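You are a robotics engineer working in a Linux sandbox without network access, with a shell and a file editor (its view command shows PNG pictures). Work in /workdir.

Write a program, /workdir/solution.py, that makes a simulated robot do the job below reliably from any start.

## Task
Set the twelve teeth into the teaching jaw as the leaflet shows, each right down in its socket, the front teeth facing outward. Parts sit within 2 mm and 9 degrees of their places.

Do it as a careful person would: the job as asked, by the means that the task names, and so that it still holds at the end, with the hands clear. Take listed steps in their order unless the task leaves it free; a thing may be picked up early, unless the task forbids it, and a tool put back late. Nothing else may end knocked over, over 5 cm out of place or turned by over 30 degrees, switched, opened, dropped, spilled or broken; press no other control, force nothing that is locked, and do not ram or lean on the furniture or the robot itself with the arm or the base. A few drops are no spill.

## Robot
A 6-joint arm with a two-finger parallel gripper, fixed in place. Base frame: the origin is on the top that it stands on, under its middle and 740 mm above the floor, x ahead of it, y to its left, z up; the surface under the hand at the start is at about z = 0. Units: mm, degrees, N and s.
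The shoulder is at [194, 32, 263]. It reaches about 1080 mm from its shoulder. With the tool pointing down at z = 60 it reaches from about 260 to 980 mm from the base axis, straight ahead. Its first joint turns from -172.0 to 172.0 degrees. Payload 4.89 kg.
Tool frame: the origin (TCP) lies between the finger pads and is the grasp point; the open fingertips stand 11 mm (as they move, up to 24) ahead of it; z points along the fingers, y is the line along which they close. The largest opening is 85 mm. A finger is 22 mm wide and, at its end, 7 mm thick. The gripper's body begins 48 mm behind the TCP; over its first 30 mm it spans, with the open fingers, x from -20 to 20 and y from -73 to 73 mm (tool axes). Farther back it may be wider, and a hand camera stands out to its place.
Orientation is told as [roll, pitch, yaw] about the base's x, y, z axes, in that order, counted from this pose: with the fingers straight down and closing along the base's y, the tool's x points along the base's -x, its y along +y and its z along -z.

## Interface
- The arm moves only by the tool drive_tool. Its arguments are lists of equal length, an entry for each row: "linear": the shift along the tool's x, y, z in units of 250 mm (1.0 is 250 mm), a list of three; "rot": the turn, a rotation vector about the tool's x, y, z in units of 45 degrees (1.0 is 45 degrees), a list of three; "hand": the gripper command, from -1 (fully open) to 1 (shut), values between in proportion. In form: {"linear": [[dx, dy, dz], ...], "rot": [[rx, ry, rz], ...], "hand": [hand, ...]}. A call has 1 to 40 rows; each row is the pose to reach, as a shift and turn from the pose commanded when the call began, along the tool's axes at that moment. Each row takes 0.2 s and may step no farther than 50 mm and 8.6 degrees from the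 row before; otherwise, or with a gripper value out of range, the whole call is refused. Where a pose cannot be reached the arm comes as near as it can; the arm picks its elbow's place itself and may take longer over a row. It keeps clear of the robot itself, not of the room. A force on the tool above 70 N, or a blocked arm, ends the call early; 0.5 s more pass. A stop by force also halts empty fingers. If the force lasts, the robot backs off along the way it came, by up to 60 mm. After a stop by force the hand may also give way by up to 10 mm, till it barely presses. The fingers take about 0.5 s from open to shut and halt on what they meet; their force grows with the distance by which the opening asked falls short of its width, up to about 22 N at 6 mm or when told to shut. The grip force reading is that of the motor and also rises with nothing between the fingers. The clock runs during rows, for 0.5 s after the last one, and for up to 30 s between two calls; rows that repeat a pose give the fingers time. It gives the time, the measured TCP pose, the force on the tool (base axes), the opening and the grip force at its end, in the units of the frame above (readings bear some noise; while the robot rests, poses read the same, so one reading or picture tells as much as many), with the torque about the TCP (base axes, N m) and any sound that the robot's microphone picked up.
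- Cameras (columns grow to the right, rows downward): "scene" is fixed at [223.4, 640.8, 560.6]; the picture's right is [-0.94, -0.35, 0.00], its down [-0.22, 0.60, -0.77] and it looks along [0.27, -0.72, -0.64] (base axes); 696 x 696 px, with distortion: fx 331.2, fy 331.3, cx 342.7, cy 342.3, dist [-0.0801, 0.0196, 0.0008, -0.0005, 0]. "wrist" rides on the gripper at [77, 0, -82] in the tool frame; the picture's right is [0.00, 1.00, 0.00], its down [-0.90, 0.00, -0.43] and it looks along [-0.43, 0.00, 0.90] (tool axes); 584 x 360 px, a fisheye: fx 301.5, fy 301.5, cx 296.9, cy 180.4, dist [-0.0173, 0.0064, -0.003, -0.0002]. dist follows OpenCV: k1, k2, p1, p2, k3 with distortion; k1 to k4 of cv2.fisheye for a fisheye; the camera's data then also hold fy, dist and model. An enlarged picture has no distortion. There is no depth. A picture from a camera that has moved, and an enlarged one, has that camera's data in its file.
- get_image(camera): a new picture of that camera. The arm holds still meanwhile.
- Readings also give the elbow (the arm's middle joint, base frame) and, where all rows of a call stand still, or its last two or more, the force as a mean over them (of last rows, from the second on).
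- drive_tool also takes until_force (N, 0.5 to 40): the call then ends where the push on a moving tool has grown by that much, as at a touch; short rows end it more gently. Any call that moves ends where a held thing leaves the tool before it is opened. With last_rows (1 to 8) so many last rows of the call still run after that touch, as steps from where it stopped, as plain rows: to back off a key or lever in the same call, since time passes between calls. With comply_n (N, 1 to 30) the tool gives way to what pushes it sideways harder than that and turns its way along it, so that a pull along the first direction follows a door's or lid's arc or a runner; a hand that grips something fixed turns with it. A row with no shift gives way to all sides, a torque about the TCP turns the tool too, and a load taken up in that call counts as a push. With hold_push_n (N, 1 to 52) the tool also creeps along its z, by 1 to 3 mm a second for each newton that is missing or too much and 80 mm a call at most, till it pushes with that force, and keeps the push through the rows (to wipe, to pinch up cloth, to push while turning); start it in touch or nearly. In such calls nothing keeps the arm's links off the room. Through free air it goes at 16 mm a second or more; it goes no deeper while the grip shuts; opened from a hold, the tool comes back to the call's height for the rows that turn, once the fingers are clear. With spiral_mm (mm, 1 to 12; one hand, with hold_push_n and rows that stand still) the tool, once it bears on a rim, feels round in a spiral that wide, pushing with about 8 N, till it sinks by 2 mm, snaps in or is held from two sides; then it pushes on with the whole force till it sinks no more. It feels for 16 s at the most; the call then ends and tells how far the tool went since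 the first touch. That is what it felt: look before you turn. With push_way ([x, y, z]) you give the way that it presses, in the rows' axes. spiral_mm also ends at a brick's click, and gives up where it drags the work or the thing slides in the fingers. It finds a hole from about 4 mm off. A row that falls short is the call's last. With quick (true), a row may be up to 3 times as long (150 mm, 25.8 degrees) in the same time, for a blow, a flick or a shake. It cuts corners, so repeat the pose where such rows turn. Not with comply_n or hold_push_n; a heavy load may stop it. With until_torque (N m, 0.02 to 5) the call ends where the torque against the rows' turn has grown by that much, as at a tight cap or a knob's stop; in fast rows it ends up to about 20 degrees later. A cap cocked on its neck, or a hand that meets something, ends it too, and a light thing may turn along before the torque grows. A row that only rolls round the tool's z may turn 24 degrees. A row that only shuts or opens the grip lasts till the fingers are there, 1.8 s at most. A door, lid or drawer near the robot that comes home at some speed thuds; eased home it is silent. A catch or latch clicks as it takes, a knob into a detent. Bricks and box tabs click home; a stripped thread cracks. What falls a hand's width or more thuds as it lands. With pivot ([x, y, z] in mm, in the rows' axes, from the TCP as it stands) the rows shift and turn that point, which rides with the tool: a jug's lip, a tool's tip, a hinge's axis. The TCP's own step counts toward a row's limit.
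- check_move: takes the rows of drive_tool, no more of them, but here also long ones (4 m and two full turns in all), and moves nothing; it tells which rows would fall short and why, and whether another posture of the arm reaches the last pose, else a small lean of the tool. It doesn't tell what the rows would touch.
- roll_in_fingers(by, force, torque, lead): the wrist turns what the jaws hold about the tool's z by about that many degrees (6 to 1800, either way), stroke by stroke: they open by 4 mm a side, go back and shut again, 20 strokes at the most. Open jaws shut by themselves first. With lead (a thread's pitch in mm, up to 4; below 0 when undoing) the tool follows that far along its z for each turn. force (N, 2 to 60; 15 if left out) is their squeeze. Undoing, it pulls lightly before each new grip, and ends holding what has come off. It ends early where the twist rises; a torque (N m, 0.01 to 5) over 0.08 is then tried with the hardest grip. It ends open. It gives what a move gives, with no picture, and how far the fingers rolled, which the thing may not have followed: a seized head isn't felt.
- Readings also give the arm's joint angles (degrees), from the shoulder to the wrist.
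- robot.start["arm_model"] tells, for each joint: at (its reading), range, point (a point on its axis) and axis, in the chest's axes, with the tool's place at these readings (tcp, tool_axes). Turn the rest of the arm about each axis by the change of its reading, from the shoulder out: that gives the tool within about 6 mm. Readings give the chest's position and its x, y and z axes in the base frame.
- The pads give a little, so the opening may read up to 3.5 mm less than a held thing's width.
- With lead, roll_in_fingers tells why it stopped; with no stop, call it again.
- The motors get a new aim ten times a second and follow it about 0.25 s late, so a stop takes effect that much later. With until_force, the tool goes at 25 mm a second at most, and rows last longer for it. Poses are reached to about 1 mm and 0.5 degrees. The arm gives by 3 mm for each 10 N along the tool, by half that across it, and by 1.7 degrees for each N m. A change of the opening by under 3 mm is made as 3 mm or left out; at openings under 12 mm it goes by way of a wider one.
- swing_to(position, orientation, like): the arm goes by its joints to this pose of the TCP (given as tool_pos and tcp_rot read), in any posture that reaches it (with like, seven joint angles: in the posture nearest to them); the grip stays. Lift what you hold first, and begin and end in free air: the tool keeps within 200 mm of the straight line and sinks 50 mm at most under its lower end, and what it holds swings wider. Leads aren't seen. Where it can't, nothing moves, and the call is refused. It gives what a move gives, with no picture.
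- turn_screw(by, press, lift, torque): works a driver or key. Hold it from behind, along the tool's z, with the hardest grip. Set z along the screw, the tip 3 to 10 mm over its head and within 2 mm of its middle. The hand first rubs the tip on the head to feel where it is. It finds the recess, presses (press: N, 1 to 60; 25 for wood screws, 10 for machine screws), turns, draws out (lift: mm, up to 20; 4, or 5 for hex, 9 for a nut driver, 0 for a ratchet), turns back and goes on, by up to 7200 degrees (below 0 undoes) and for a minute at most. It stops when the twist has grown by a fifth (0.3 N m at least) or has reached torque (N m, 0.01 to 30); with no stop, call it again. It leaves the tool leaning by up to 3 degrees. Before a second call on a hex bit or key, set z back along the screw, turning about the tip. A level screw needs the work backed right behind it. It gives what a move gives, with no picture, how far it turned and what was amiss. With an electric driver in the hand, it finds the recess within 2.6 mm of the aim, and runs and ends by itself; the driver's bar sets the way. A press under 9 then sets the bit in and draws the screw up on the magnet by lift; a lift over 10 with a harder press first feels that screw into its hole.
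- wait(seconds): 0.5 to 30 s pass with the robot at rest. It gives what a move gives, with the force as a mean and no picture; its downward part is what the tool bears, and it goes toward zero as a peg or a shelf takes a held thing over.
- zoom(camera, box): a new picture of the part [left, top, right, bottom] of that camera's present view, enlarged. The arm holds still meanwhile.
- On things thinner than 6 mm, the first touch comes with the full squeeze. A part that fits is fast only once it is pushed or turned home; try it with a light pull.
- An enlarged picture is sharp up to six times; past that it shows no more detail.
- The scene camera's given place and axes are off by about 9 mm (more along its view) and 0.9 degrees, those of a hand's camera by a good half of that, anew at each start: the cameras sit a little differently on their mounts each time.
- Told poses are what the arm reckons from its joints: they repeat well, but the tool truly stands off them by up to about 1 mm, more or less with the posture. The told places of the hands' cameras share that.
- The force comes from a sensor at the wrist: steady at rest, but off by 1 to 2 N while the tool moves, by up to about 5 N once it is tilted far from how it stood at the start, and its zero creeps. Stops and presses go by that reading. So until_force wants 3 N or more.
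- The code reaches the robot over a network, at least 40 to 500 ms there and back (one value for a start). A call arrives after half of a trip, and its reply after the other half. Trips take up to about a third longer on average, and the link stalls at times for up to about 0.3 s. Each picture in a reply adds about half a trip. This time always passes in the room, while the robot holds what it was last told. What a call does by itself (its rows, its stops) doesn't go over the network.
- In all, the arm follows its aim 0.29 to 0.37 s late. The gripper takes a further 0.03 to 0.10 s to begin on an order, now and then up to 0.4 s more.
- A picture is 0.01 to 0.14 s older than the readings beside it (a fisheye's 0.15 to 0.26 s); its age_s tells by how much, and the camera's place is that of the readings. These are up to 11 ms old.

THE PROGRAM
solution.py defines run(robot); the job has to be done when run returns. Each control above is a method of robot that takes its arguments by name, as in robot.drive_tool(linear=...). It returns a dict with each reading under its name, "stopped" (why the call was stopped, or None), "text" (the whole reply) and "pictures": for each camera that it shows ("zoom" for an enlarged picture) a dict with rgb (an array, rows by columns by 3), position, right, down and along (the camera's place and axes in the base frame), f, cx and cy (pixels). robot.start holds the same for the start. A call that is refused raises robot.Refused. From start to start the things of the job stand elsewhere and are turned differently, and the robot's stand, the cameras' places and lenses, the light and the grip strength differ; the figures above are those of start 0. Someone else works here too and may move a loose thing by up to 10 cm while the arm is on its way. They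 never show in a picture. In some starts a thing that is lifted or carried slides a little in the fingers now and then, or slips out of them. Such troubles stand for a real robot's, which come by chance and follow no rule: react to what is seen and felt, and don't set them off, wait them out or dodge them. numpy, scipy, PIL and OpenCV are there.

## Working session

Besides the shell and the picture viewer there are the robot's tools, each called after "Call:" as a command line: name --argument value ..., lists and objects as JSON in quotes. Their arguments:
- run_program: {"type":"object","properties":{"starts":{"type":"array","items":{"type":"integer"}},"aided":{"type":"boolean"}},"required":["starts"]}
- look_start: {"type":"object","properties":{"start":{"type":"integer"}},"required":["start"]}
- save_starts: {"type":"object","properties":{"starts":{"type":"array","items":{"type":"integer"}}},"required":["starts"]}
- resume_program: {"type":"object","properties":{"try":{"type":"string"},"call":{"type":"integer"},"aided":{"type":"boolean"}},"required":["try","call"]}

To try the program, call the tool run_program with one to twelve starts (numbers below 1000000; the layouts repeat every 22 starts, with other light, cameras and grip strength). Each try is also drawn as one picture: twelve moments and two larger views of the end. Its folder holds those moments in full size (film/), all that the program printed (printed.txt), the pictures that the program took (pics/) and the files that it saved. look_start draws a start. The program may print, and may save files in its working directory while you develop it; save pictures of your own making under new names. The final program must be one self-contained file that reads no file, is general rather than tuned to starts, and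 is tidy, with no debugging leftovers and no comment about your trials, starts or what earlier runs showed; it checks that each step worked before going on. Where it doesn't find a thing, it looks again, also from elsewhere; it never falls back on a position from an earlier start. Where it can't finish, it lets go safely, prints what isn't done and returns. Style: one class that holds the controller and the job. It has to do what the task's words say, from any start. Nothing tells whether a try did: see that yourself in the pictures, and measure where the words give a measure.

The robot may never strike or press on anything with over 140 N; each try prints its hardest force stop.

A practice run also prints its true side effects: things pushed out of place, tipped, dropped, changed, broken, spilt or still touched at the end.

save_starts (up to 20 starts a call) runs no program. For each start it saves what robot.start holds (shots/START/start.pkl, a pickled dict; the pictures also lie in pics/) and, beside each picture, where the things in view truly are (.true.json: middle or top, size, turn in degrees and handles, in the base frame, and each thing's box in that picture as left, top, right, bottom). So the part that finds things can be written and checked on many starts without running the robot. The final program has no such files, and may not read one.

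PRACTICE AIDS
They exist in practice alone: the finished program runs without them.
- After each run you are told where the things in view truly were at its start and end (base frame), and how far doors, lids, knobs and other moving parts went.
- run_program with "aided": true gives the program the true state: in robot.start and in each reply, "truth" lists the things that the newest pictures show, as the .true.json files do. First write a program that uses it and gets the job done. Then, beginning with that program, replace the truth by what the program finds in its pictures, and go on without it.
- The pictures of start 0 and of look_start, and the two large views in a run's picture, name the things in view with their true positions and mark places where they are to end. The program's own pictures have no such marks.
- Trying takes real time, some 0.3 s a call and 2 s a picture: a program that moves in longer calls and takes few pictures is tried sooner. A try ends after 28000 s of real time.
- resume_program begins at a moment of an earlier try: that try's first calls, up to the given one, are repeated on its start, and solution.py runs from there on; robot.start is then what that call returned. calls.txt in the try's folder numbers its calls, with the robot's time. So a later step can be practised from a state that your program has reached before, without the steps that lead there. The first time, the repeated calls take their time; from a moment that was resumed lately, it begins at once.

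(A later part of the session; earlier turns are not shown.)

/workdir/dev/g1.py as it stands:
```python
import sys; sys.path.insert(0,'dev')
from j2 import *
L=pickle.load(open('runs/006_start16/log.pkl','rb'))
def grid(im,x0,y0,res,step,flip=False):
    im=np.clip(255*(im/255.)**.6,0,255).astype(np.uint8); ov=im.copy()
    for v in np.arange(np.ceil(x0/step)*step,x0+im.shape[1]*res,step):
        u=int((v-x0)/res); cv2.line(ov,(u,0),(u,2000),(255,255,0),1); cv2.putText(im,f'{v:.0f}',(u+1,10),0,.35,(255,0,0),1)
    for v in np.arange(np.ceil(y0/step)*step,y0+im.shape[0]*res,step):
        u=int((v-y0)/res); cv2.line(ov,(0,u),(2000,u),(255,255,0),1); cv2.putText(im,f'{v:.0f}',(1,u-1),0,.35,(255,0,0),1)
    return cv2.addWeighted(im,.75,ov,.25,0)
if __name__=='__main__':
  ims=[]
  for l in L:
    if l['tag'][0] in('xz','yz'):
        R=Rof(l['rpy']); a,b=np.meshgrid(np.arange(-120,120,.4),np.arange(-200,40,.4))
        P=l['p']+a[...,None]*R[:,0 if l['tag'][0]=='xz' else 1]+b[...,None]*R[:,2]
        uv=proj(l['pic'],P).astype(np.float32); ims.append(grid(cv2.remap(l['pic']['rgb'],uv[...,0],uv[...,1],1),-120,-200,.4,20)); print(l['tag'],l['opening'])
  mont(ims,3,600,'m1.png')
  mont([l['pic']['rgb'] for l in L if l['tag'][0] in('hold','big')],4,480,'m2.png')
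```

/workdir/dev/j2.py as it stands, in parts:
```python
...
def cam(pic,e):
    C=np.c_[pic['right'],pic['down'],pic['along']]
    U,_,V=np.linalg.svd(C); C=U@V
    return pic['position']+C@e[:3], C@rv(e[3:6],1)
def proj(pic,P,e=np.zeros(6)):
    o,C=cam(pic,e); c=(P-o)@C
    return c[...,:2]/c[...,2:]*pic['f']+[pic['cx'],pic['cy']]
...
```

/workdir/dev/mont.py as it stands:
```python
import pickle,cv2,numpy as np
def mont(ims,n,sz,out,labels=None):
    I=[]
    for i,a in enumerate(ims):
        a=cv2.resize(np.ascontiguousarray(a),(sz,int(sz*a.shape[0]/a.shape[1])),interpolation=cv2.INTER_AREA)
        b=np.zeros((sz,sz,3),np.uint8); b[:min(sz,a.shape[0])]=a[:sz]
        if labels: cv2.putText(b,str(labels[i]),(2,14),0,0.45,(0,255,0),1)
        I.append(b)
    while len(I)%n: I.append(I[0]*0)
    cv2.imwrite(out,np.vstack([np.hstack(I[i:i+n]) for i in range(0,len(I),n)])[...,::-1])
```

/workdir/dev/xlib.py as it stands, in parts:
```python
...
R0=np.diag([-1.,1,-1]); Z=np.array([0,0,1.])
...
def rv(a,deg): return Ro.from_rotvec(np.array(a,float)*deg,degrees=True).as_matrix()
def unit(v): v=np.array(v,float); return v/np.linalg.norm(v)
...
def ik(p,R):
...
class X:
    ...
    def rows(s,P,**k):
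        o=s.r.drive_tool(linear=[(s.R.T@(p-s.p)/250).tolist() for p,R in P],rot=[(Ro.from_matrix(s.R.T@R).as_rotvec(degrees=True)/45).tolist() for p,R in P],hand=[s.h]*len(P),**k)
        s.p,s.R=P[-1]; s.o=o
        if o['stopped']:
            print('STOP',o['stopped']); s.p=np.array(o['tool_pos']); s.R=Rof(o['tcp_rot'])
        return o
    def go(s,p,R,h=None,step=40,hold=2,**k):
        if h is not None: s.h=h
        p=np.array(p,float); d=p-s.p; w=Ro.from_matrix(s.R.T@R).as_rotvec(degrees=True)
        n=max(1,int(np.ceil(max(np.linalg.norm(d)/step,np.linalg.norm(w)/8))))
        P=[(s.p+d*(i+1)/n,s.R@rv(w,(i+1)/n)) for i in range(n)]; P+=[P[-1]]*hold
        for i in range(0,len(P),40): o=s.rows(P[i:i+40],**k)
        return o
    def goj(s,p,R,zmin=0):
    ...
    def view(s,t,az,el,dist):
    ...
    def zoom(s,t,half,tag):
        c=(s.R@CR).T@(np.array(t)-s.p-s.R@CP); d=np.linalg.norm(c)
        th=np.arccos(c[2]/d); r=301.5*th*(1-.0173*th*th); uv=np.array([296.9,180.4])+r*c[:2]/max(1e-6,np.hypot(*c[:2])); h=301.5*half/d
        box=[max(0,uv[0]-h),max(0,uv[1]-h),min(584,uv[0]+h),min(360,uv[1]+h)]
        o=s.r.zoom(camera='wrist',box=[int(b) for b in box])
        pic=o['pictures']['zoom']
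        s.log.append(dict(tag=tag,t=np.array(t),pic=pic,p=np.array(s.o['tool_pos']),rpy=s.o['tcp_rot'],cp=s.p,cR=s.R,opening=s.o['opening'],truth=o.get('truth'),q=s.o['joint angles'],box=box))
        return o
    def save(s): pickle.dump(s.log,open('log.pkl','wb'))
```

View /workdir/m1.png

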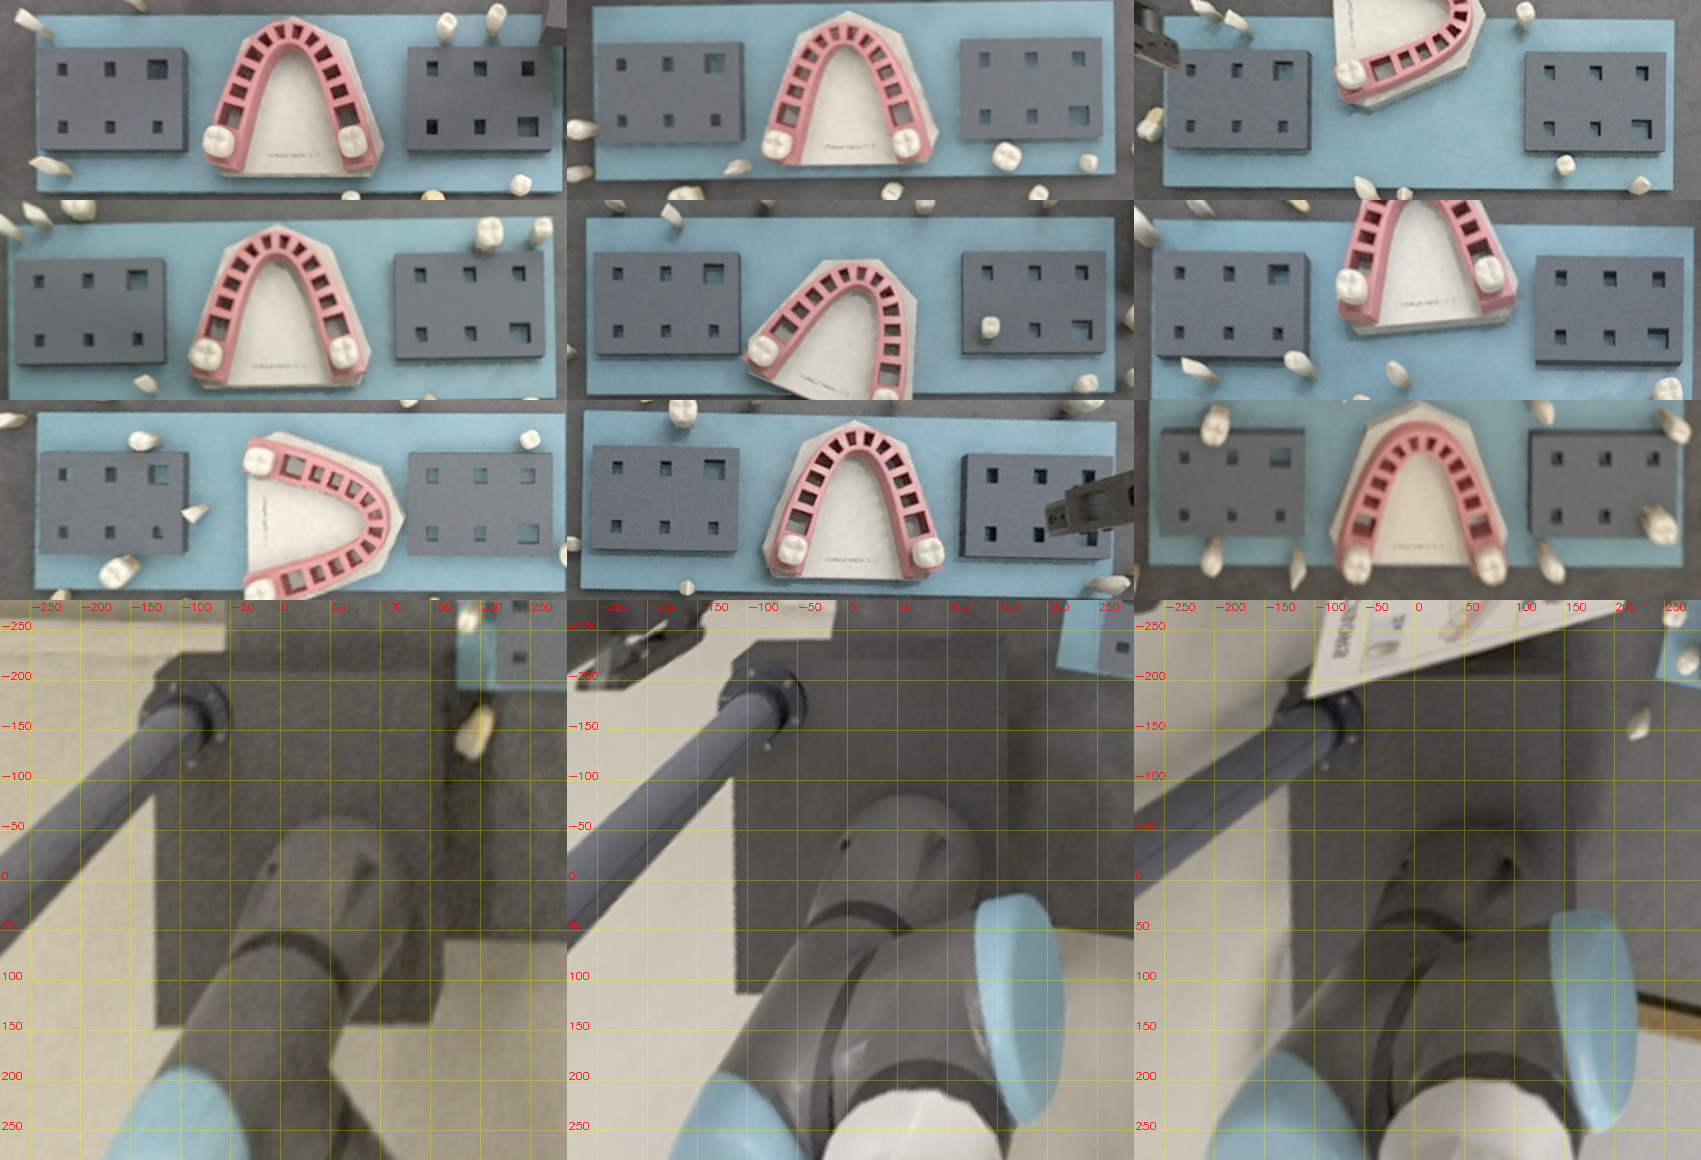

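```bash
cd /workdir
cat > dev/e3.py <<'E'
SOCK={'incisor':[(26.91,-59.71,43.1),(9.84,-69.31,12.9)],'canine':[(40.06,-42.88,58.5)],'premolar':[(59.32,-.08,70.6),(50.7,-22.1,66.3)],'molar':[(68.31,28.22,73.9)]}
WID={'incisor':17.4,'canine':21.5,'premolar':23.6,'molar':31}
def run(robot):
    x=X(robot)
    T=robot.start['truth']
    jaw=[t for t in T if t['name']=='teaching jaw'][0]; J=rv(Z,jaw['yaw']); c=np.array([*jaw['centre'][:2],30])+J@[0,4.6,0]
    def near(o,p,k):
        t=min([t for t in o['truth'] if t['name']=='model '+k],key=lambda t:np.linalg.norm(t['centre']-p)); return t
    def rel(t,p,yaw): return np.round(rv(Z,-yaw)@(t['centre']-p),1).tolist(),round((t['yaw']-yaw+180)%360-180),t['tilt']
    try:
        for az,el,d in [(-30,25,260),(-90,5,260),(-90,40,260),(-150,25,260),(30,20,280)]:
            if x.view(c,az,el,d): x.zoom(c+[0,0,15],115,('jaw',az,el))
        for k in ('molar','premolar','canine','incisor'):
            S=[(sx*a,b,sx*y) for a,b,y in SOCK[k] for sx in (1,-1)]
            for t in T:
                if t['name']!='model '+k or t['tilt'] or np.hypot(t['centre'][0]-60,t['centre'][1])<300: continue
                a,b,y=S.pop(0); g=np.array([*t['centre'][:2],t['foot_top_z'][0]+23+24]); s=c+J@[a,b,47]; sy=jaw['yaw']+y; hh=t['size'][2]/2
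                f=min((0,180),key=lambda f:max(abs(ik(g,rv(Z,t['yaw']+f)@R0)[6]),abs(ik(s,rv(Z,sy+f)@R0)[6])))
                Rg=rv(Z,t['yaw']+f)@R0; Rs=rv(Z,sy+f)@R0; ho=1-(WID[k]+12)/42.6
                x.h=ho; x.goj(g+[0,0,90],Rg); x.go(g+[0,0,60],Rg)
                o=x.zoom(t['centre'],45,(k,'pre')); t2=near(o,t['centre'],k)
                if np.linalg.norm(np.subtract(t2['centre'],t['centre']))>2: print('MOVED',t,t2); x.go(g+[0,0,90],Rg); continue
                x.go(g,Rg,step=8); o=x.go(g,Rg,h=1,hold=4); w=o['opening'],o['grasp_force'],o['ft_force']
                o=x.go(g+[0,0,90],Rg,step=10); o=x.zoom(x.p-[0,0,47-hh],35,(k,'lift')); r1=rel(near(o,x.p,k),x.p-[0,0,47-hh],t['yaw'])
                x.goj(s+[0,0,70],Rs); o=x.zoom(x.p-[0,0,47-hh],35,(k,'carry')); r2=rel(near(o,x.p,k),x.p-[0,0,47-hh],sy); w2=x.o['opening']
                x.go(s+[0,0,25],Rs,step=10); o=x.go(s-[0,0,2],Rs,step=2,until_force=3); z=o['tool_pos'][2]-s[2]; F=o['ft_force']
                x.go(x.p,Rs,h=1-(WID[k]+4)/42.6,hold=4); x.go(s+[0,0,70],Rs,step=8)
                o=x.zoom(s-[0,0,20],45,(k,'set')); r3=rel(near(o,s,k),s-[0,0,47-hh],sy)
                print(k,w,'lift',r1,'carry',r2,w2,'dz %.1f'%z,F,'set',r3)
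                x.go(s+[0,0,90],Rs)
        x.view(c,-90,30,260); o=x.zoom(c,115,('end',))
    finally: x.save()
E
sed -i "s/print('STOP',o\['stopped'\]); s.p/print('STOP',o['stopped'][:90]) if 'as much' not in o['stopped'] else 0; s.p/" dev/xlib.py
cat dev/xlib.py dev/e3.py > solution.py
```

```text
(no output)
```

Call:
run_program --starts '[16,15,7,2]' --aided true

```text
start 16: the program crashed; ended at 23 s after 14 calls; force stops 0; side effects: none; picture: runs/007_start16/film.png
truly, at the start (base frame, mm): teaching jaw middle [526.0, -104.0, 43.0], turned 178.0 degrees; model incisor middle [906.0, -219.0, 24.0], turned -15.0 degrees; model incisor middle [788.0, -248.0, 36.0], turned 84.0 degrees; model incisor middle [688.0, -23.0, 6.0], turned -112.0 degrees; model incisor middle [789.0, -45.0, 24.0], turned -112.0 degrees; model canine middle [506.0, -348.0, 27.0], turned 59.0 degrees; model canine middle [561.0, -264.0, 39.0], turned -132.0 degrees; model premolar middle [606.0, -295.0, 22.0], turned 16.0 degrees; model premolar middle [673.0, -246.0, 34.0], turned 99.0 degrees; model premolar middle [331.0, -319.0, 22.0], turned 62.0 degrees; model premolar middle [169.0, -336.0, 22.0], turned 73.0 degrees; model molar middle [856.0, -72.0, 34.0], turned -129.0 degrees; model molar middle [251.0, -303.0, 34.0], turned -100.0 degrees; tooth board middle [534.0, -179.0, 14.0], turned -176.0 degrees; leaflet middle [556.0, -493.0, 133.0], turned -176.0 degrees
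truly, at the end (base frame, mm): teaching jaw middle [526.0, -104.0, 43.0], turned 178.0 degrees; model incisor middle [906.0, -219.0, 24.0], turned -15.0 degrees; model incisor middle [788.0, -248.0, 36.0], turned 84.0 degrees; model incisor middle [688.0, -23.0, 6.0], turned -112.0 degrees; model incisor middle [789.0, -45.0, 24.0], turned -112.0 degrees; model canine middle [506.0, -348.0, 27.0], turned 59.0 degrees; model canine middle [561.0, -264.0, 39.0], turned -132.0 degrees; model premolar middle [606.0, -295.0, 22.0], turned 16.0 degrees; model premolar middle [673.0, -246.0, 34.0], turned 99.0 degrees; model premolar middle [331.0, -319.0, 22.0], turned 62.0 degrees; model premolar middle [169.0, -336.0, 22.0], turned 73.0 degrees; model molar middle [856.0, -72.0, 34.0], turned -129.0 degrees; model molar middle [251.0, -303.0, 34.0], turned -100.0 degrees; tooth board middle [534.0, -179.0, 14.0], turned -176.0 degrees
Traceback (most recent call last):
  File "solution.py", line 93, in run
    o=x.zoom(t['centre'],45,(k,'pre')); t2=near(o,t['centre'],k)
                                           ~~~~^^^^^^^^^^^^^^^^^
  File "solution.py", line 80, in near
    t=min([t for t in o['truth'] if t['name']=='model '+k],key=lambda t:np.linalg.norm(t['centre']-p)); return t
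  File "solution.py", line 80, in <lambda>
    t=min([t for t in o['truth'] if t['name']=='model '+k],key=lambda t:np.linalg.norm(t['centre']-p)); return t
                                                                                       ~~~~~~~~~~~^~
TypeError: unsupported operand type(s) for -: 'list' and 'list'

start 15: the program crashed; ended at 28 s after 14 calls; force stops 0; side effects: none; picture: runs/007_start15/film.png
truly, at the start (base frame, mm): teaching jaw middle [474.0, -257.0, 43.0], turned -20.0 degrees; model incisor middle [730.0, -273.0, 36.0], turned -110.0 degrees; model incisor middle [599.0, -432.0, 36.0], turned -64.0 degrees; model incisor middle [838.0, -281.0, 24.0], turned 174.0 degrees; model incisor middle [849.0, -350.0, 24.0], turned 152.0 degrees; model canine middle [267.0, -156.0, 27.0], turned -105.0 degrees; model canine middle [176.0, -359.0, 39.0], turned 168.0 degrees; model premolar middle [283.0, -204.0, 34.0], turned 52.0 degrees; model premolar middle [643.0, -216.0, 22.0], turned 111.0 degrees; model premolar middle [323.0, -408.0, 34.0], turned 158.0 degrees; model premolar middle [157.0, -400.0, 22.0], turned 92.0 degrees; model molar middle [710.0, -457.0, 34.0], turned 86.0 degrees; model molar middle [98.0, -293.0, 22.0], turned -104.0 degrees; leaflet middle [497.0, -590.0, 133.0], turned 169.0 degrees
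truly, at the end (base frame, mm): teaching jaw middle [474.0, -257.0, 43.0], turned -20.0 degrees; model incisor middle [730.0, -273.0, 36.0], turned -110.0 degrees; model incisor middle [599.0, -432.0, 36.0], turned -64.0 degrees; model incisor middle [838.0, -281.0, 24.0], turned 174.0 degrees; model incisor middle [849.0, -350.0, 24.0], turned 152.0 degrees; model canine middle [267.0, -156.0, 27.0], turned -105.0 degrees; model canine middle [176.0, -359.0, 39.0], turned 168.0 degrees; model premolar middle [283.0, -204.0, 34.0], turned 52.0 degrees; model premolar middle [643.0, -216.0, 22.0], turned 111.0 degrees; model premolar middle [323.0, -408.0, 34.0], turned 158.0 degrees; model premolar middle [157.0, -400.0, 22.0], turned 92.0 degrees; model molar middle [710.0, -457.0, 34.0], turned 86.0 degrees; model molar middle [98.0, -293.0, 22.0], turned -104.0 degrees; leaflet middle [497.0, -590.0, 133.0], turned 169.0 degrees; tooth board middle [472.0, -322.0, 14.0], turned 171.0 degrees
Traceback (most recent call last):
  File "solution.py", line 93, in run
    o=x.zoom(t['centre'],45,(k,'pre')); t2=near(o,t['centre'],k)
                                           ~~~~^^^^^^^^^^^^^^^^^
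  File "solution.py", line 80, in near
    t=min([t for t in o['truth'] if t['name']=='model '+k],key=lambda t:np.linalg.norm(t['centre']-p)); return t
  File "solution.py", line 80, in <lambda>
    t=min([t for t in o['truth'] if t['name']=='model '+k],key=lambda t:np.linalg.norm(t['centre']-p)); return t
                                                                                       ~~~~~~~~~~~^~
TypeError: unsupported operand type(s) for -: 'list' and 'list'

start 7: the program crashed; ended at 29 s after 14 calls; force stops 0; side effects: none; picture: runs/007_start7/film.png
truly, at the start (base frame, mm): teaching jaw middle [522.0, -238.0, 43.0], turned -18.0 degrees; model incisor middle [599.0, -389.0, 36.0], turned 177.0 degrees; model incisor middle [690.0, -161.0, 24.0], turned -128.0 degrees; model incisor middle [829.0, -242.0, 36.0], turned -152.0 degrees; model incisor middle [708.0, -243.0, 36.0], turned -86.0 degrees; model canine middle [156.0, -351.0, 27.0], turned 124.0 degrees; model canine middle [216.0, -390.0, 39.0], turned 124.0 degrees; model premolar middle [421.0, -420.0, 34.0], turned 42.0 degrees; model premolar middle [627.0, -468.0, 10.0], turned 93.0 degrees; model premolar middle [313.0, -189.0, 22.0], turned -42.0 degrees; model premolar middle [470.0, -393.0, 34.0], turned 29.0 degrees; model molar middle [876.0, -342.0, 13.0], turned 92.0 degrees; model molar middle [359.0, -423.0, 34.0], turned -168.0 degrees; tooth board middle [519.0, -324.0, 14.0], turned 177.0 degrees; leaflet middle [503.0, -578.0, 133.0], turned 178.0 degrees
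truly, at the end (base frame, mm): teaching jaw middle [522.0, -238.0, 43.0], turned -18.0 degrees; model incisor middle [599.0, -389.0, 36.0], turned 177.0 degrees; model incisor middle [690.0, -161.0, 24.0], turned -128.0 degrees; model incisor middle [829.0, -242.0, 36.0], turned -152.0 degrees; model incisor middle [708.0, -243.0, 36.0], turned -86.0 degrees; model canine middle [156.0, -351.0, 27.0], turned 124.0 degrees; model canine middle [216.0, -390.0, 39.0], turned 124.0 degrees; model premolar middle [421.0, -420.0, 34.0], turned 42.0 degrees; model premolar middle [627.0, -468.0, 10.0], turned 93.0 degrees; model premolar middle [313.0, -189.0, 22.0], turned -42.0 degrees; model premolar middle [470.0, -393.0, 34.0], turned 29.0 degrees; model molar middle [876.0, -342.0, 13.0], turned 92.0 degrees; model molar middle [359.0, -423.0, 34.0], turned -168.0 degrees; leaflet middle [503.0, -578.0, 133.0], turned 178.0 degrees; tooth board middle [519.0, -324.0, 14.0], turned 177.0 degrees
Traceback (most recent call last):
  File "solution.py", line 93, in run
    o=x.zoom(t['centre'],45,(k,'pre')); t2=near(o,t['centre'],k)
                                           ~~~~^^^^^^^^^^^^^^^^^
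  File "solution.py", line 80, in near
    t=min([t for t in o['truth'] if t['name']=='model '+k],key=lambda t:np.linalg.norm(t['centre']-p)); return t
  File "solution.py", line 80, in <lambda>
    t=min([t for t in o['truth'] if t['name']=='model '+k],key=lambda t:np.linalg.norm(t['centre']-p)); return t
                                                                                       ~~~~~~~~~~~^~
TypeError: unsupported operand type(s) for -: 'list' and 'list'

start 2: the program crashed; ended at 30 s after 14 calls; force stops 0; side effects: none; picture: runs/007_start2/film.png
truly, at the start (base frame, mm): teaching jaw middle [577.0, -262.0, 43.0], turned 165.0 degrees; model incisor middle [834.0, -385.0, 6.0], turned 44.0 degrees; model incisor middle [647.0, -102.0, 36.0], turned -1.0 degrees; model incisor middle [937.0, -136.0, 24.0], turned 113.0 degrees; model incisor middle [737.0, -82.0, 36.0], turned -3.0 degrees; model canine middle [242.0, -315.0, 27.0], turned 94.0 degrees; model canine middle [659.0, -63.0, 27.0], turned 90.0 degrees; model premolar middle [275.0, -370.0, 22.0], turned -166.0 degrees; model premolar middle [850.0, -97.0, 34.0], turned 130.0 degrees; model premolar middle [213.0, -265.0, 22.0], turned 53.0 degrees; model premolar middle [378.0, -307.0, 34.0], turned 33.0 degrees; model molar middle [801.0, -49.0, 22.0], turned 160.0 degrees; model molar middle [334.0, -110.0, 22.0], turned 90.0 degrees; leaflet middle [606.0, -499.0, 133.0], turned -173.0 degrees; tooth board middle [570.0, -208.0, 14.0], turned -173.0 degrees
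truly, at the end (base frame, mm): teaching jaw middle [577.0, -262.0, 43.0], turned 165.0 degrees; model incisor middle [834.0, -385.0, 6.0], turned 44.0 degrees; model incisor middle [647.0, -102.0, 36.0], turned -1.0 degrees; model incisor middle [937.0, -136.0, 24.0], turned 113.0 degrees; model incisor middle [737.0, -82.0, 36.0], turned -3.0 degrees; model canine middle [242.0, -315.0, 27.0], turned 94.0 degrees; model canine middle [659.0, -63.0, 27.0], turned 90.0 degrees; model premolar middle [275.0, -370.0, 22.0], turned -166.0 degrees; model premolar middle [850.0, -97.0, 34.0], turned 130.0 degrees; model premolar middle [213.0, -265.0, 22.0], turned 53.0 degrees; model premolar middle [378.0, -307.0, 34.0], turned 33.0 degrees; model molar middle [801.0, -49.0, 22.0], turned 160.0 degrees; model molar middle [334.0, -110.0, 22.0], turned 90.0 degrees; tooth board middle [570.0, -208.0, 14.0], turned -173.0 degrees
Traceback (most recent call last):
  File "solution.py", line 93, in run
    o=x.zoom(t['centre'],45,(k,'pre')); t2=near(o,t['centre'],k)
                                           ~~~~^^^^^^^^^^^^^^^^^
  File "solution.py", line 80, in near
    t=min([t for t in o['truth'] if t['name']=='model '+k],key=lambda t:np.linalg.norm(t['centre']-p)); return t
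  File "solution.py", line 80, in <lambda>
    t=min([t for t in o['truth'] if t['name']=='model '+k],key=lambda t:np.linalg.norm(t['centre']-p)); return t
                                                                                       ~~~~~~~~~~~^~
TypeError: unsupported operand type(s) for -: 'list' and 'list'
```

```bash
cd /workdir; sed -i "s/np.linalg.norm(t\['centre'\]-p)); return t/np.linalg.norm(t['centre']-np.array(p)),default=dict(centre=[0,0,0],yaw=0,tilt=-1)); return t/; s/\[t for t in o\['truth'\] if t\['name'\]=='model '+k\]/[t for t in o['truth'] if t['name']=='model '+k]/" dev/e3.py; cat dev/xlib.py dev/e3.py > solution.py; grep -n "def near" -A1 solution.py
```

```text
79:    def near(o,p,k):
80-        t=min([t for t in o['truth'] if t['name']=='model '+k],key=lambda t:np.linalg.norm(t['centre']-np.array(p)),default=dict(centre=[0,0,0],yaw=0,tilt=-1)); return t
```

Call:
run_program --starts '[15]' --aided true

```text
start 15: the program ran to its end; ended at 338 s after 170 calls; force stops 0; side effects: none; picture: runs/008_start15/film.png
truly, at the start (base frame, mm): teaching jaw middle [474.0, -257.0, 43.0], turned -20.0 degrees; model incisor middle [730.0, -273.0, 36.0], turned -110.0 degrees; model incisor middle [599.0, -432.0, 36.0], turned -64.0 degrees; model incisor middle [838.0, -281.0, 24.0], turned 174.0 degrees; model incisor middle [849.0, -350.0, 24.0], turned 152.0 degrees; model canine middle [267.0, -156.0, 27.0], turned -105.0 degrees; model canine middle [176.0, -359.0, 39.0], turned 168.0 degrees; model premolar middle [283.0, -204.0, 34.0], turned 52.0 degrees; model premolar middle [643.0, -216.0, 22.0], turned 111.0 degrees; model premolar middle [323.0, -408.0, 34.0], turned 158.0 degrees;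 model premolar middle [157.0, -400.0, 22.0], turned 92.0 degrees; model molar middle [710.0, -457.0, 34.0], turned 86.0 degrees; model molar middle [98.0, -293.0, 22.0], turned -104.0 degrees; leaflet middle [497.0, -590.0, 133.0], turned 169.0 degrees
truly, at the end (base frame, mm): teaching jaw middle [474.0, -257.0, 43.0], turned -20.0 degrees; model incisor middle [480.0, -317.0, 54.0], turned 24.0 degrees; model incisor middle [430.0, -299.0, 54.0], turned -63.0 degrees; model incisor middle [461.0, -320.0, 54.0], turned -7.0 degrees; model incisor middle [442.0, -313.0, 54.0], turned -33.0 degrees; model canine middle [267.0, -156.0, 27.0], turned -105.0 degrees; model canine middle [498.0, -306.0, 57.0], turned 40.0 degrees; model premolar middle [531.0, -273.0, 52.0], turned 51.0 degrees; model premolar middle [421.0, -233.0, 52.0], turned -91.0 degrees; model premolar middle [515.0, -290.0, 52.0], turned 46.0 degrees; model premolar middle [421.0, -256.0, 53.0], turned -86.0 degrees; model molar middle [549.0, -250.0, 52.0], turned 54.0 degrees; model molar middle [98.0, -293.0, 22.0], turned -104.0 degrees; tooth board middle [472.0, -322.0, 14.0], turned 171.0 degrees; leaflet middle [497.0, -590.0, 133.0], turned 169.0 degrees
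molar (29.9, 41.1, [-0.8, 0.8, 0.2]) lift ([0.0, 0.0, 0.5], 0, 0) carry ([-0.6, 0.1, -0.5], 0, 0) 29.9 dz 0.9 [0.1, -0.1, 0.7] set ([-0.6, 0.1, 0.5], 0, 0)
premolar (22.4, 40.4, [-0.1, 0.5, 0.2]) lift ([0.0, 0.0, -0.5], 0, 0) carry ([0.5, -0.5, 0.5], 0, 0) 22.4 dz 7.3 [-0.8, -0.3, 0.1] set ([-0.2, 0.2, -0.5], 0, 0)
premolar (22.4, 40.5, [-0.2, -0.1, 1.0]) lift ([0.9, -0.4, -0.5], 0, 1) carry ([0.5, 0.2, -0.5], 0, 1) 22.4 dz 8.4 [-0.3, 0.7, 0.2] set ([0.5, 1.2, -0.5], 0, 0)
premolar (22.8, 40.8, [-0.3, 0.1, 1.0]) lift ([-0.4, 0.9, -0.5], 0, 2) carry ([0.0, -1.8, 0.5], 0, 1) 22.8 dz 10.2 [-0.4, 0.4, -0.1] set ([0.1, 1.0, -0.5], 0, 0)
premolar (22.4, 40.6, [-0.3, 0.3, 0.1]) lift ([-0.0, -1.0, 0.5], 0, 1) carry ([1.9, 0.5, 1.5], -1, 1) 22.4 dz 9.2 [0.1, 2.4, 0.2] set ([-0.1, 0.6, 0.5], 0, 4)
canine (21.2, 40.4, [-0.3, -0.6, 0.8]) lift ([-0.2, 1.0, 0.5], 0, 2) carry ([0.9, -1.2, 0.5], 0, 3) 21.2 dz 10.8 [-1.7, 1.3, 0.1] set ([-0.0, 0.9, 0.5], 0, 0)
incisor (17.2, 40.7, [0.0, 0.2, 0.5]) lift ([-0.3, 0.9, -1.0], 0, 1) carry ([-0.8, -0.8, -1.0], 0, 1) 17.2 dz 9.4 [0.9, 2.2, 0.1] set ([-0.0, 1.1, 0.0], 0, 0)
incisor (17.2, 40.8, [0.1, -0.5, 1.2]) lift ([0.0, 0.0, -1.0], 0, 2) carry ([0.4, -0.1, -1.0], 0, 2) 17.2 dz 9.1 [0.1, 0.0, -0.2] set ([0.9, 0.8, 0.0], 0, 5)
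incisor (17.2, 40.3, [0.2, -0.3, 0.6]) lift ([-0.1, 1.0, -1.0], 0, 0) carry ([-1.0, -1.0, 1.0], 0, 1) 17.2 dz 8.1 [0.2, 0.2, -0.1] set ([-0.3, 1.1, 0.0], 0, 0)
incisor (17.2, 41.1, [0.1, 0.2, 0.7]) lift ([0.0, 0.0, -1.0], 0, 1) carry ([0.6, -0.3, -2.0], 0, 0) 17.2 dz 9.6 [0.5, 0.1, -0.3] set ([-1.3, 0.9, 0.0], 0, 6)
```

```bash
cd /workdir; python3 - <<'E'
import sys; sys.path.insert(0,'dev')
from j2 import *
xj=pickle.load(open('dev/jawfit.pkl','rb'))
L=pickle.load(open('runs/008_start15/log.pkl','rb'))
S=[l for l in L if l['tag'][0]!='jaw']
a=cv2.imread('runs/003_start1/pics/002_zoom.png')[10:330,60:380,::-1]; b=cv2.imread('runs/003_start1/pics/002_zoom.png')[150:470,40:360,::-1]
g=lambda a:np.uint8(255*(a/255)**.5)
mont([g(a),g(b)]+[S[i]['pic']['rgb'] for i in (0,1,2,3,18,19,22,23,34,35,38,39,40)],5,380,'m1.png')
E
```

```text
(no output)
```

View /workdir/m1.png

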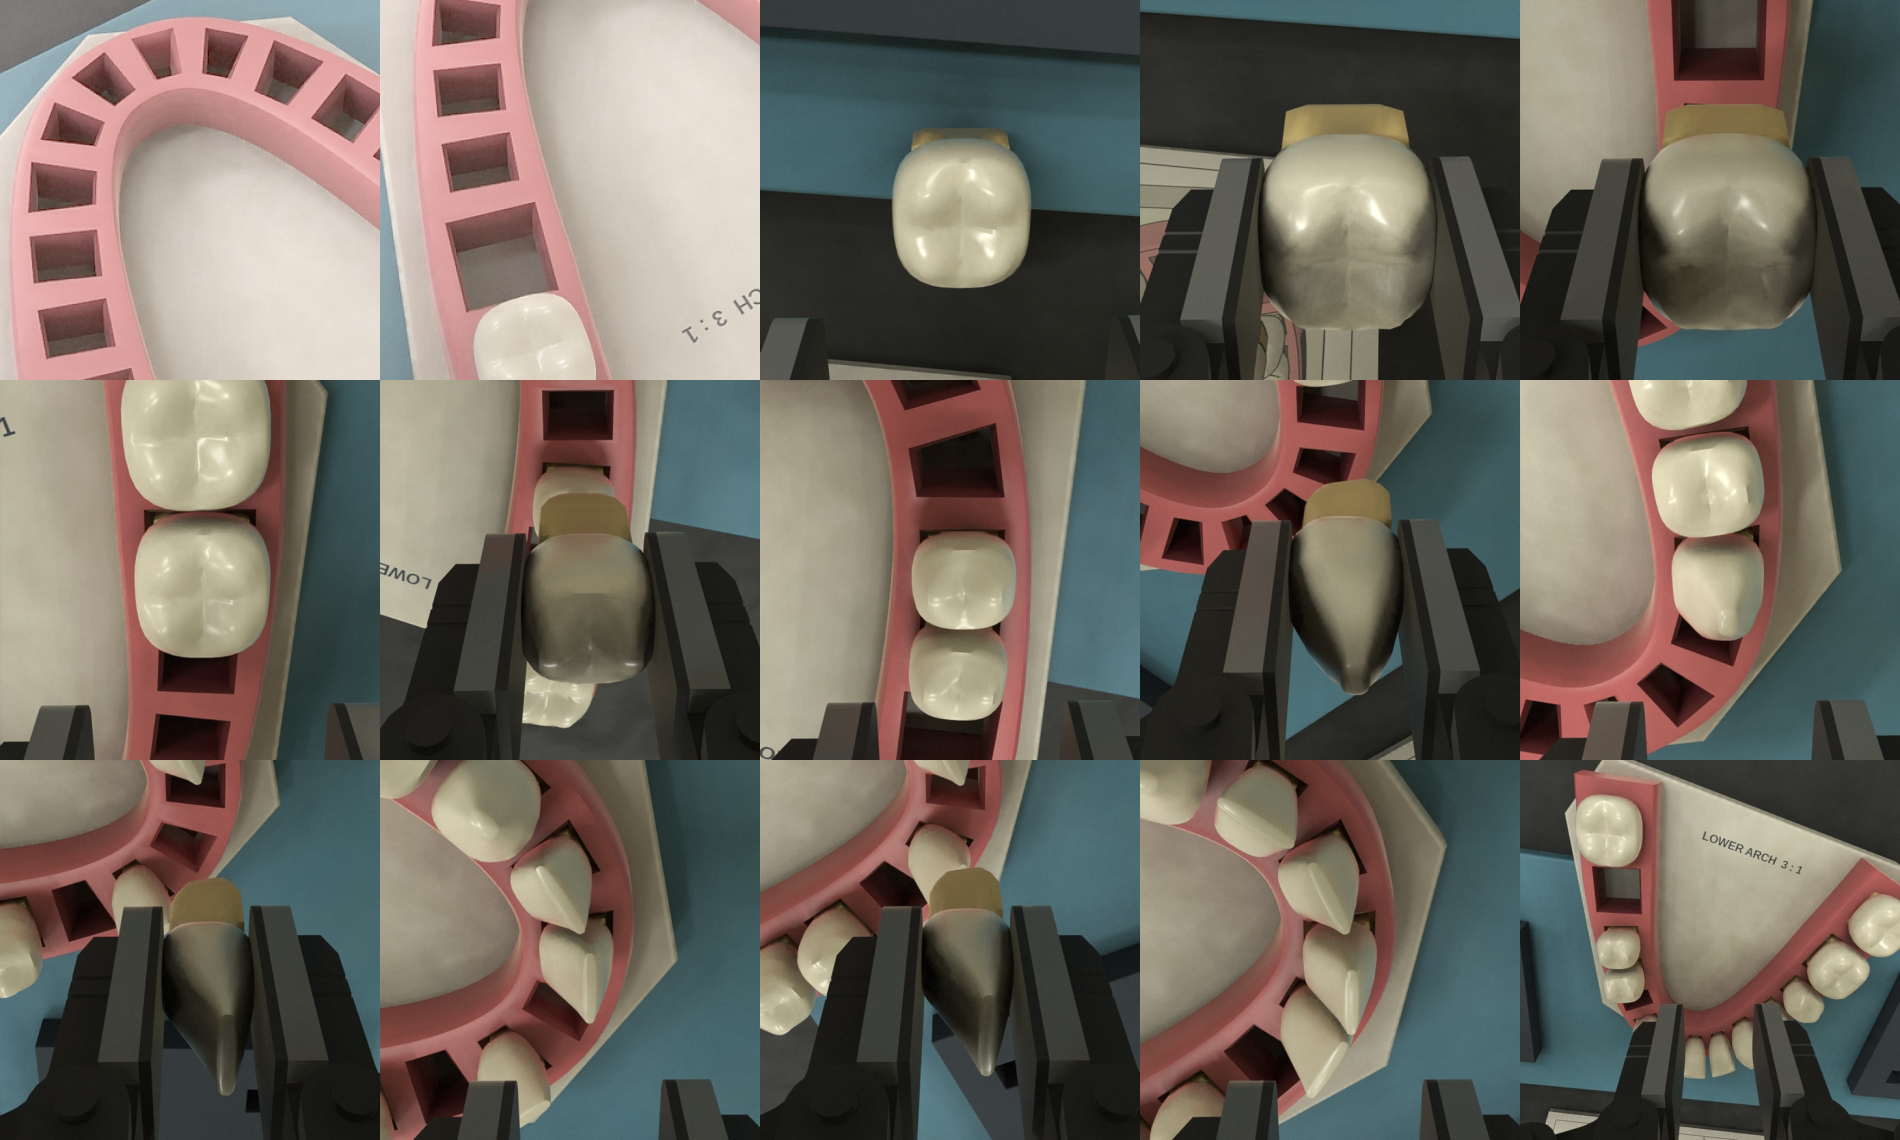

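```bash
cd /workdir; cat > dev/e4.py <<'E'
def run(robot):
    x=X(robot)
    T=robot.start['truth']
    jaw=[t for t in T if t['name']=='teaching jaw'][0]; J=rv(Z,jaw['yaw']); c=np.array([*jaw['centre'][:2],50])+J@[0,4.6,0]
    try:
        for az,el,d in [(-30,25,260),(-90,5,260),(-90,40,260),(-150,25,260),(30,20,280)]:
            if x.view(c,az,el,d): x.zoom(c,115,('jaw',az,el))
        for i,(a,b) in enumerate([(9.84,-69.31),(26.91,-59.71),(40.06,-42.88),(50.7,-22.1),(59.32,-.08),(68.31,28.22)]):
            t=c+J@[a,b,0]
            if x.view(t,-90,0,150): x.zoom(t,28,('sock',i))
        B=rv(Z,171); b=np.array([426,-302,28.])
        for sx in (-1,1):
            t=b+B@[sx*220,0,0]
            for az,el in ((-90,0),(-30,25)):
                if x.view(t,az,el,230): x.zoom(t,125,('hold',sx,el))
        for t,az,el in (((421,-559,133),-100,60),((421,-559,133),-60,55),((421,-559,133),-140,55)):
            if x.view(t,az,el,430): x.zoom(t,260,('big',az,el))
    finally: x.save()
E
cat dev/xlib.py dev/e4.py > solution.py
```

```text
(no output)
```

Call:
run_program --starts '[1]' --aided true

```text
start 1: the program ran to its end; ended at 63 s after 37 calls; force stops 0; side effects: none; picture: runs/009_start1/film.png
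truly, at the start (base frame, mm): teaching jaw middle [427.0, -299.0, 43.0], turned 171.0 degrees; model incisor middle [804.0, -435.0, 24.0], turned -107.0 degrees; model incisor middle [697.0, -430.0, 36.0], turned 146.0 degrees; model incisor middle [744.0, -266.0, 36.0], turned -74.0 degrees; model incisor middle [644.0, -209.0, 24.0], turned -70.0 degrees; model canine middle [81.0, -292.0, 27.0], turned -122.0 degrees; model canine middle [338.0, -414.0, 27.0], turned 3.0 degrees; model premolar middle [200.0, -180.0, 34.0], turned 23.0 degrees; model premolar middle [831.0, -332.0, 22.0], turned -100.0 degrees; model premolar middle [142.0, -370.0, 34.0], turned 104.0 degrees; model premolar middle [255.0, -199.0, 34.0], turned -151.0 degrees; model molar middle [561.0, -150.0, 22.0], turned -11.0 degrees; model molar middle [238.0, -407.0, 17.0], turned -36.0 degrees; tooth board middle [426.0, -302.0, 14.0], turned 171.0 degrees
truly, at the end (base frame, mm): teaching jaw middle [427.0, -299.0, 43.0], turned 171.0 degrees; model incisor middle [804.0, -435.0, 24.0], turned -107.0 degrees; model incisor middle [697.0, -430.0, 36.0], turned 146.0 degrees; model incisor middle [744.0, -266.0, 36.0], turned -74.0 degrees; model incisor middle [644.0, -209.0, 24.0], turned -70.0 degrees; model canine middle [81.0, -292.0, 27.0], turned -122.0 degrees; model canine middle [338.0, -414.0, 27.0], turned 3.0 degrees; model premolar middle [200.0, -180.0, 34.0], turned 23.0 degrees; model premolar middle [831.0, -332.0, 22.0], turned -100.0 degrees; model premolar middle [142.0, -370.0, 34.0], turned 104.0 degrees; model premolar middle [255.0, -199.0, 34.0], turned -151.0 degrees; model molar middle [561.0, -150.0, 22.0], turned -11.0 degrees; model molar middle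 [238.0, -407.0, 17.0], turned -36.0 degrees; leaflet middle [421.0, -559.0, 133.0], turned 169.0 degrees; tooth board middle [426.0, -302.0, 14.0], turned 171.0 degrees
```

```bash
cd /workdir; cat > dev/g3.py <<'E'
import sys; sys.path.insert(0,'dev')
from g1 import *
xj=pickle.load(open('dev/jawfit.pkl','rb')); e=xj[:6]; pose=xj[6:10]; H=xj[30:].reshape(6,4,2)
L=pickle.load(open('runs/009_start1/log.pkl','rb')); ims=[]
for l in L:
    if l['tag'][0]=='sock':
        q=H[l['tag'][1]]; c=q.mean(0); d=unit(q[1]-q[0]+q[2]-q[3]); M=np.array([[d[0],-d[1],0],[d[1],d[0],0],[0,0,1]])
        a,b=np.meshgrid(np.arange(-16,16,.06),np.arange(-16,16,.06))
        P=(np.stack([a,b,a*0-20],-1)@M.T+[*c,0])@rv(Z,pose[3]).T+pose[:3]
        uv=proj(l['pic'],P,e).astype(np.float32); ims.append(grid(cv2.remap(l['pic']['rgb'],uv[...,0],uv[...,1],1),-16,-16,.06,2))
        print(M.T@(rv(Z,-pose[3])@(cam(l['pic'],e)[0]-pose[:3])-[*c,0]))
mont(ims,3,533,'m1.png'); ims=[]
for l in L:
    if l['tag'][0]=='hold' and l['tag'][2]==0:
        sx=l['tag'][1]; a,b=np.meshgrid(np.arange(-115,115,.28)+sx*220,np.arange(-115,115,.28))
        uv=proj(l['pic'],np.stack([a,b,a*0],-1)@rv(Z,171.37).T+[426,-302,28],e).astype(np.float32); ims.append(grid(cv2.remap(l['pic']['rgb'],uv[...,0],uv[...,1],1),a[0,0],-115,.28,20))
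mont(ims,2,822,'m2.png')
E
python3 dev/g3.py
```

```text
[5.18978822e+00 8.96942121e-02 1.40309020e+02]
[  4.05085733  -3.21070082 140.31022483]
[  3.41054229  -4.08343791 140.20903676]
[  2.34008004  -5.12865122 140.40844249]
[  1.99192995  -5.12352936 140.2084503 ]
[  1.85968131  -5.88838375 140.40962193]
```

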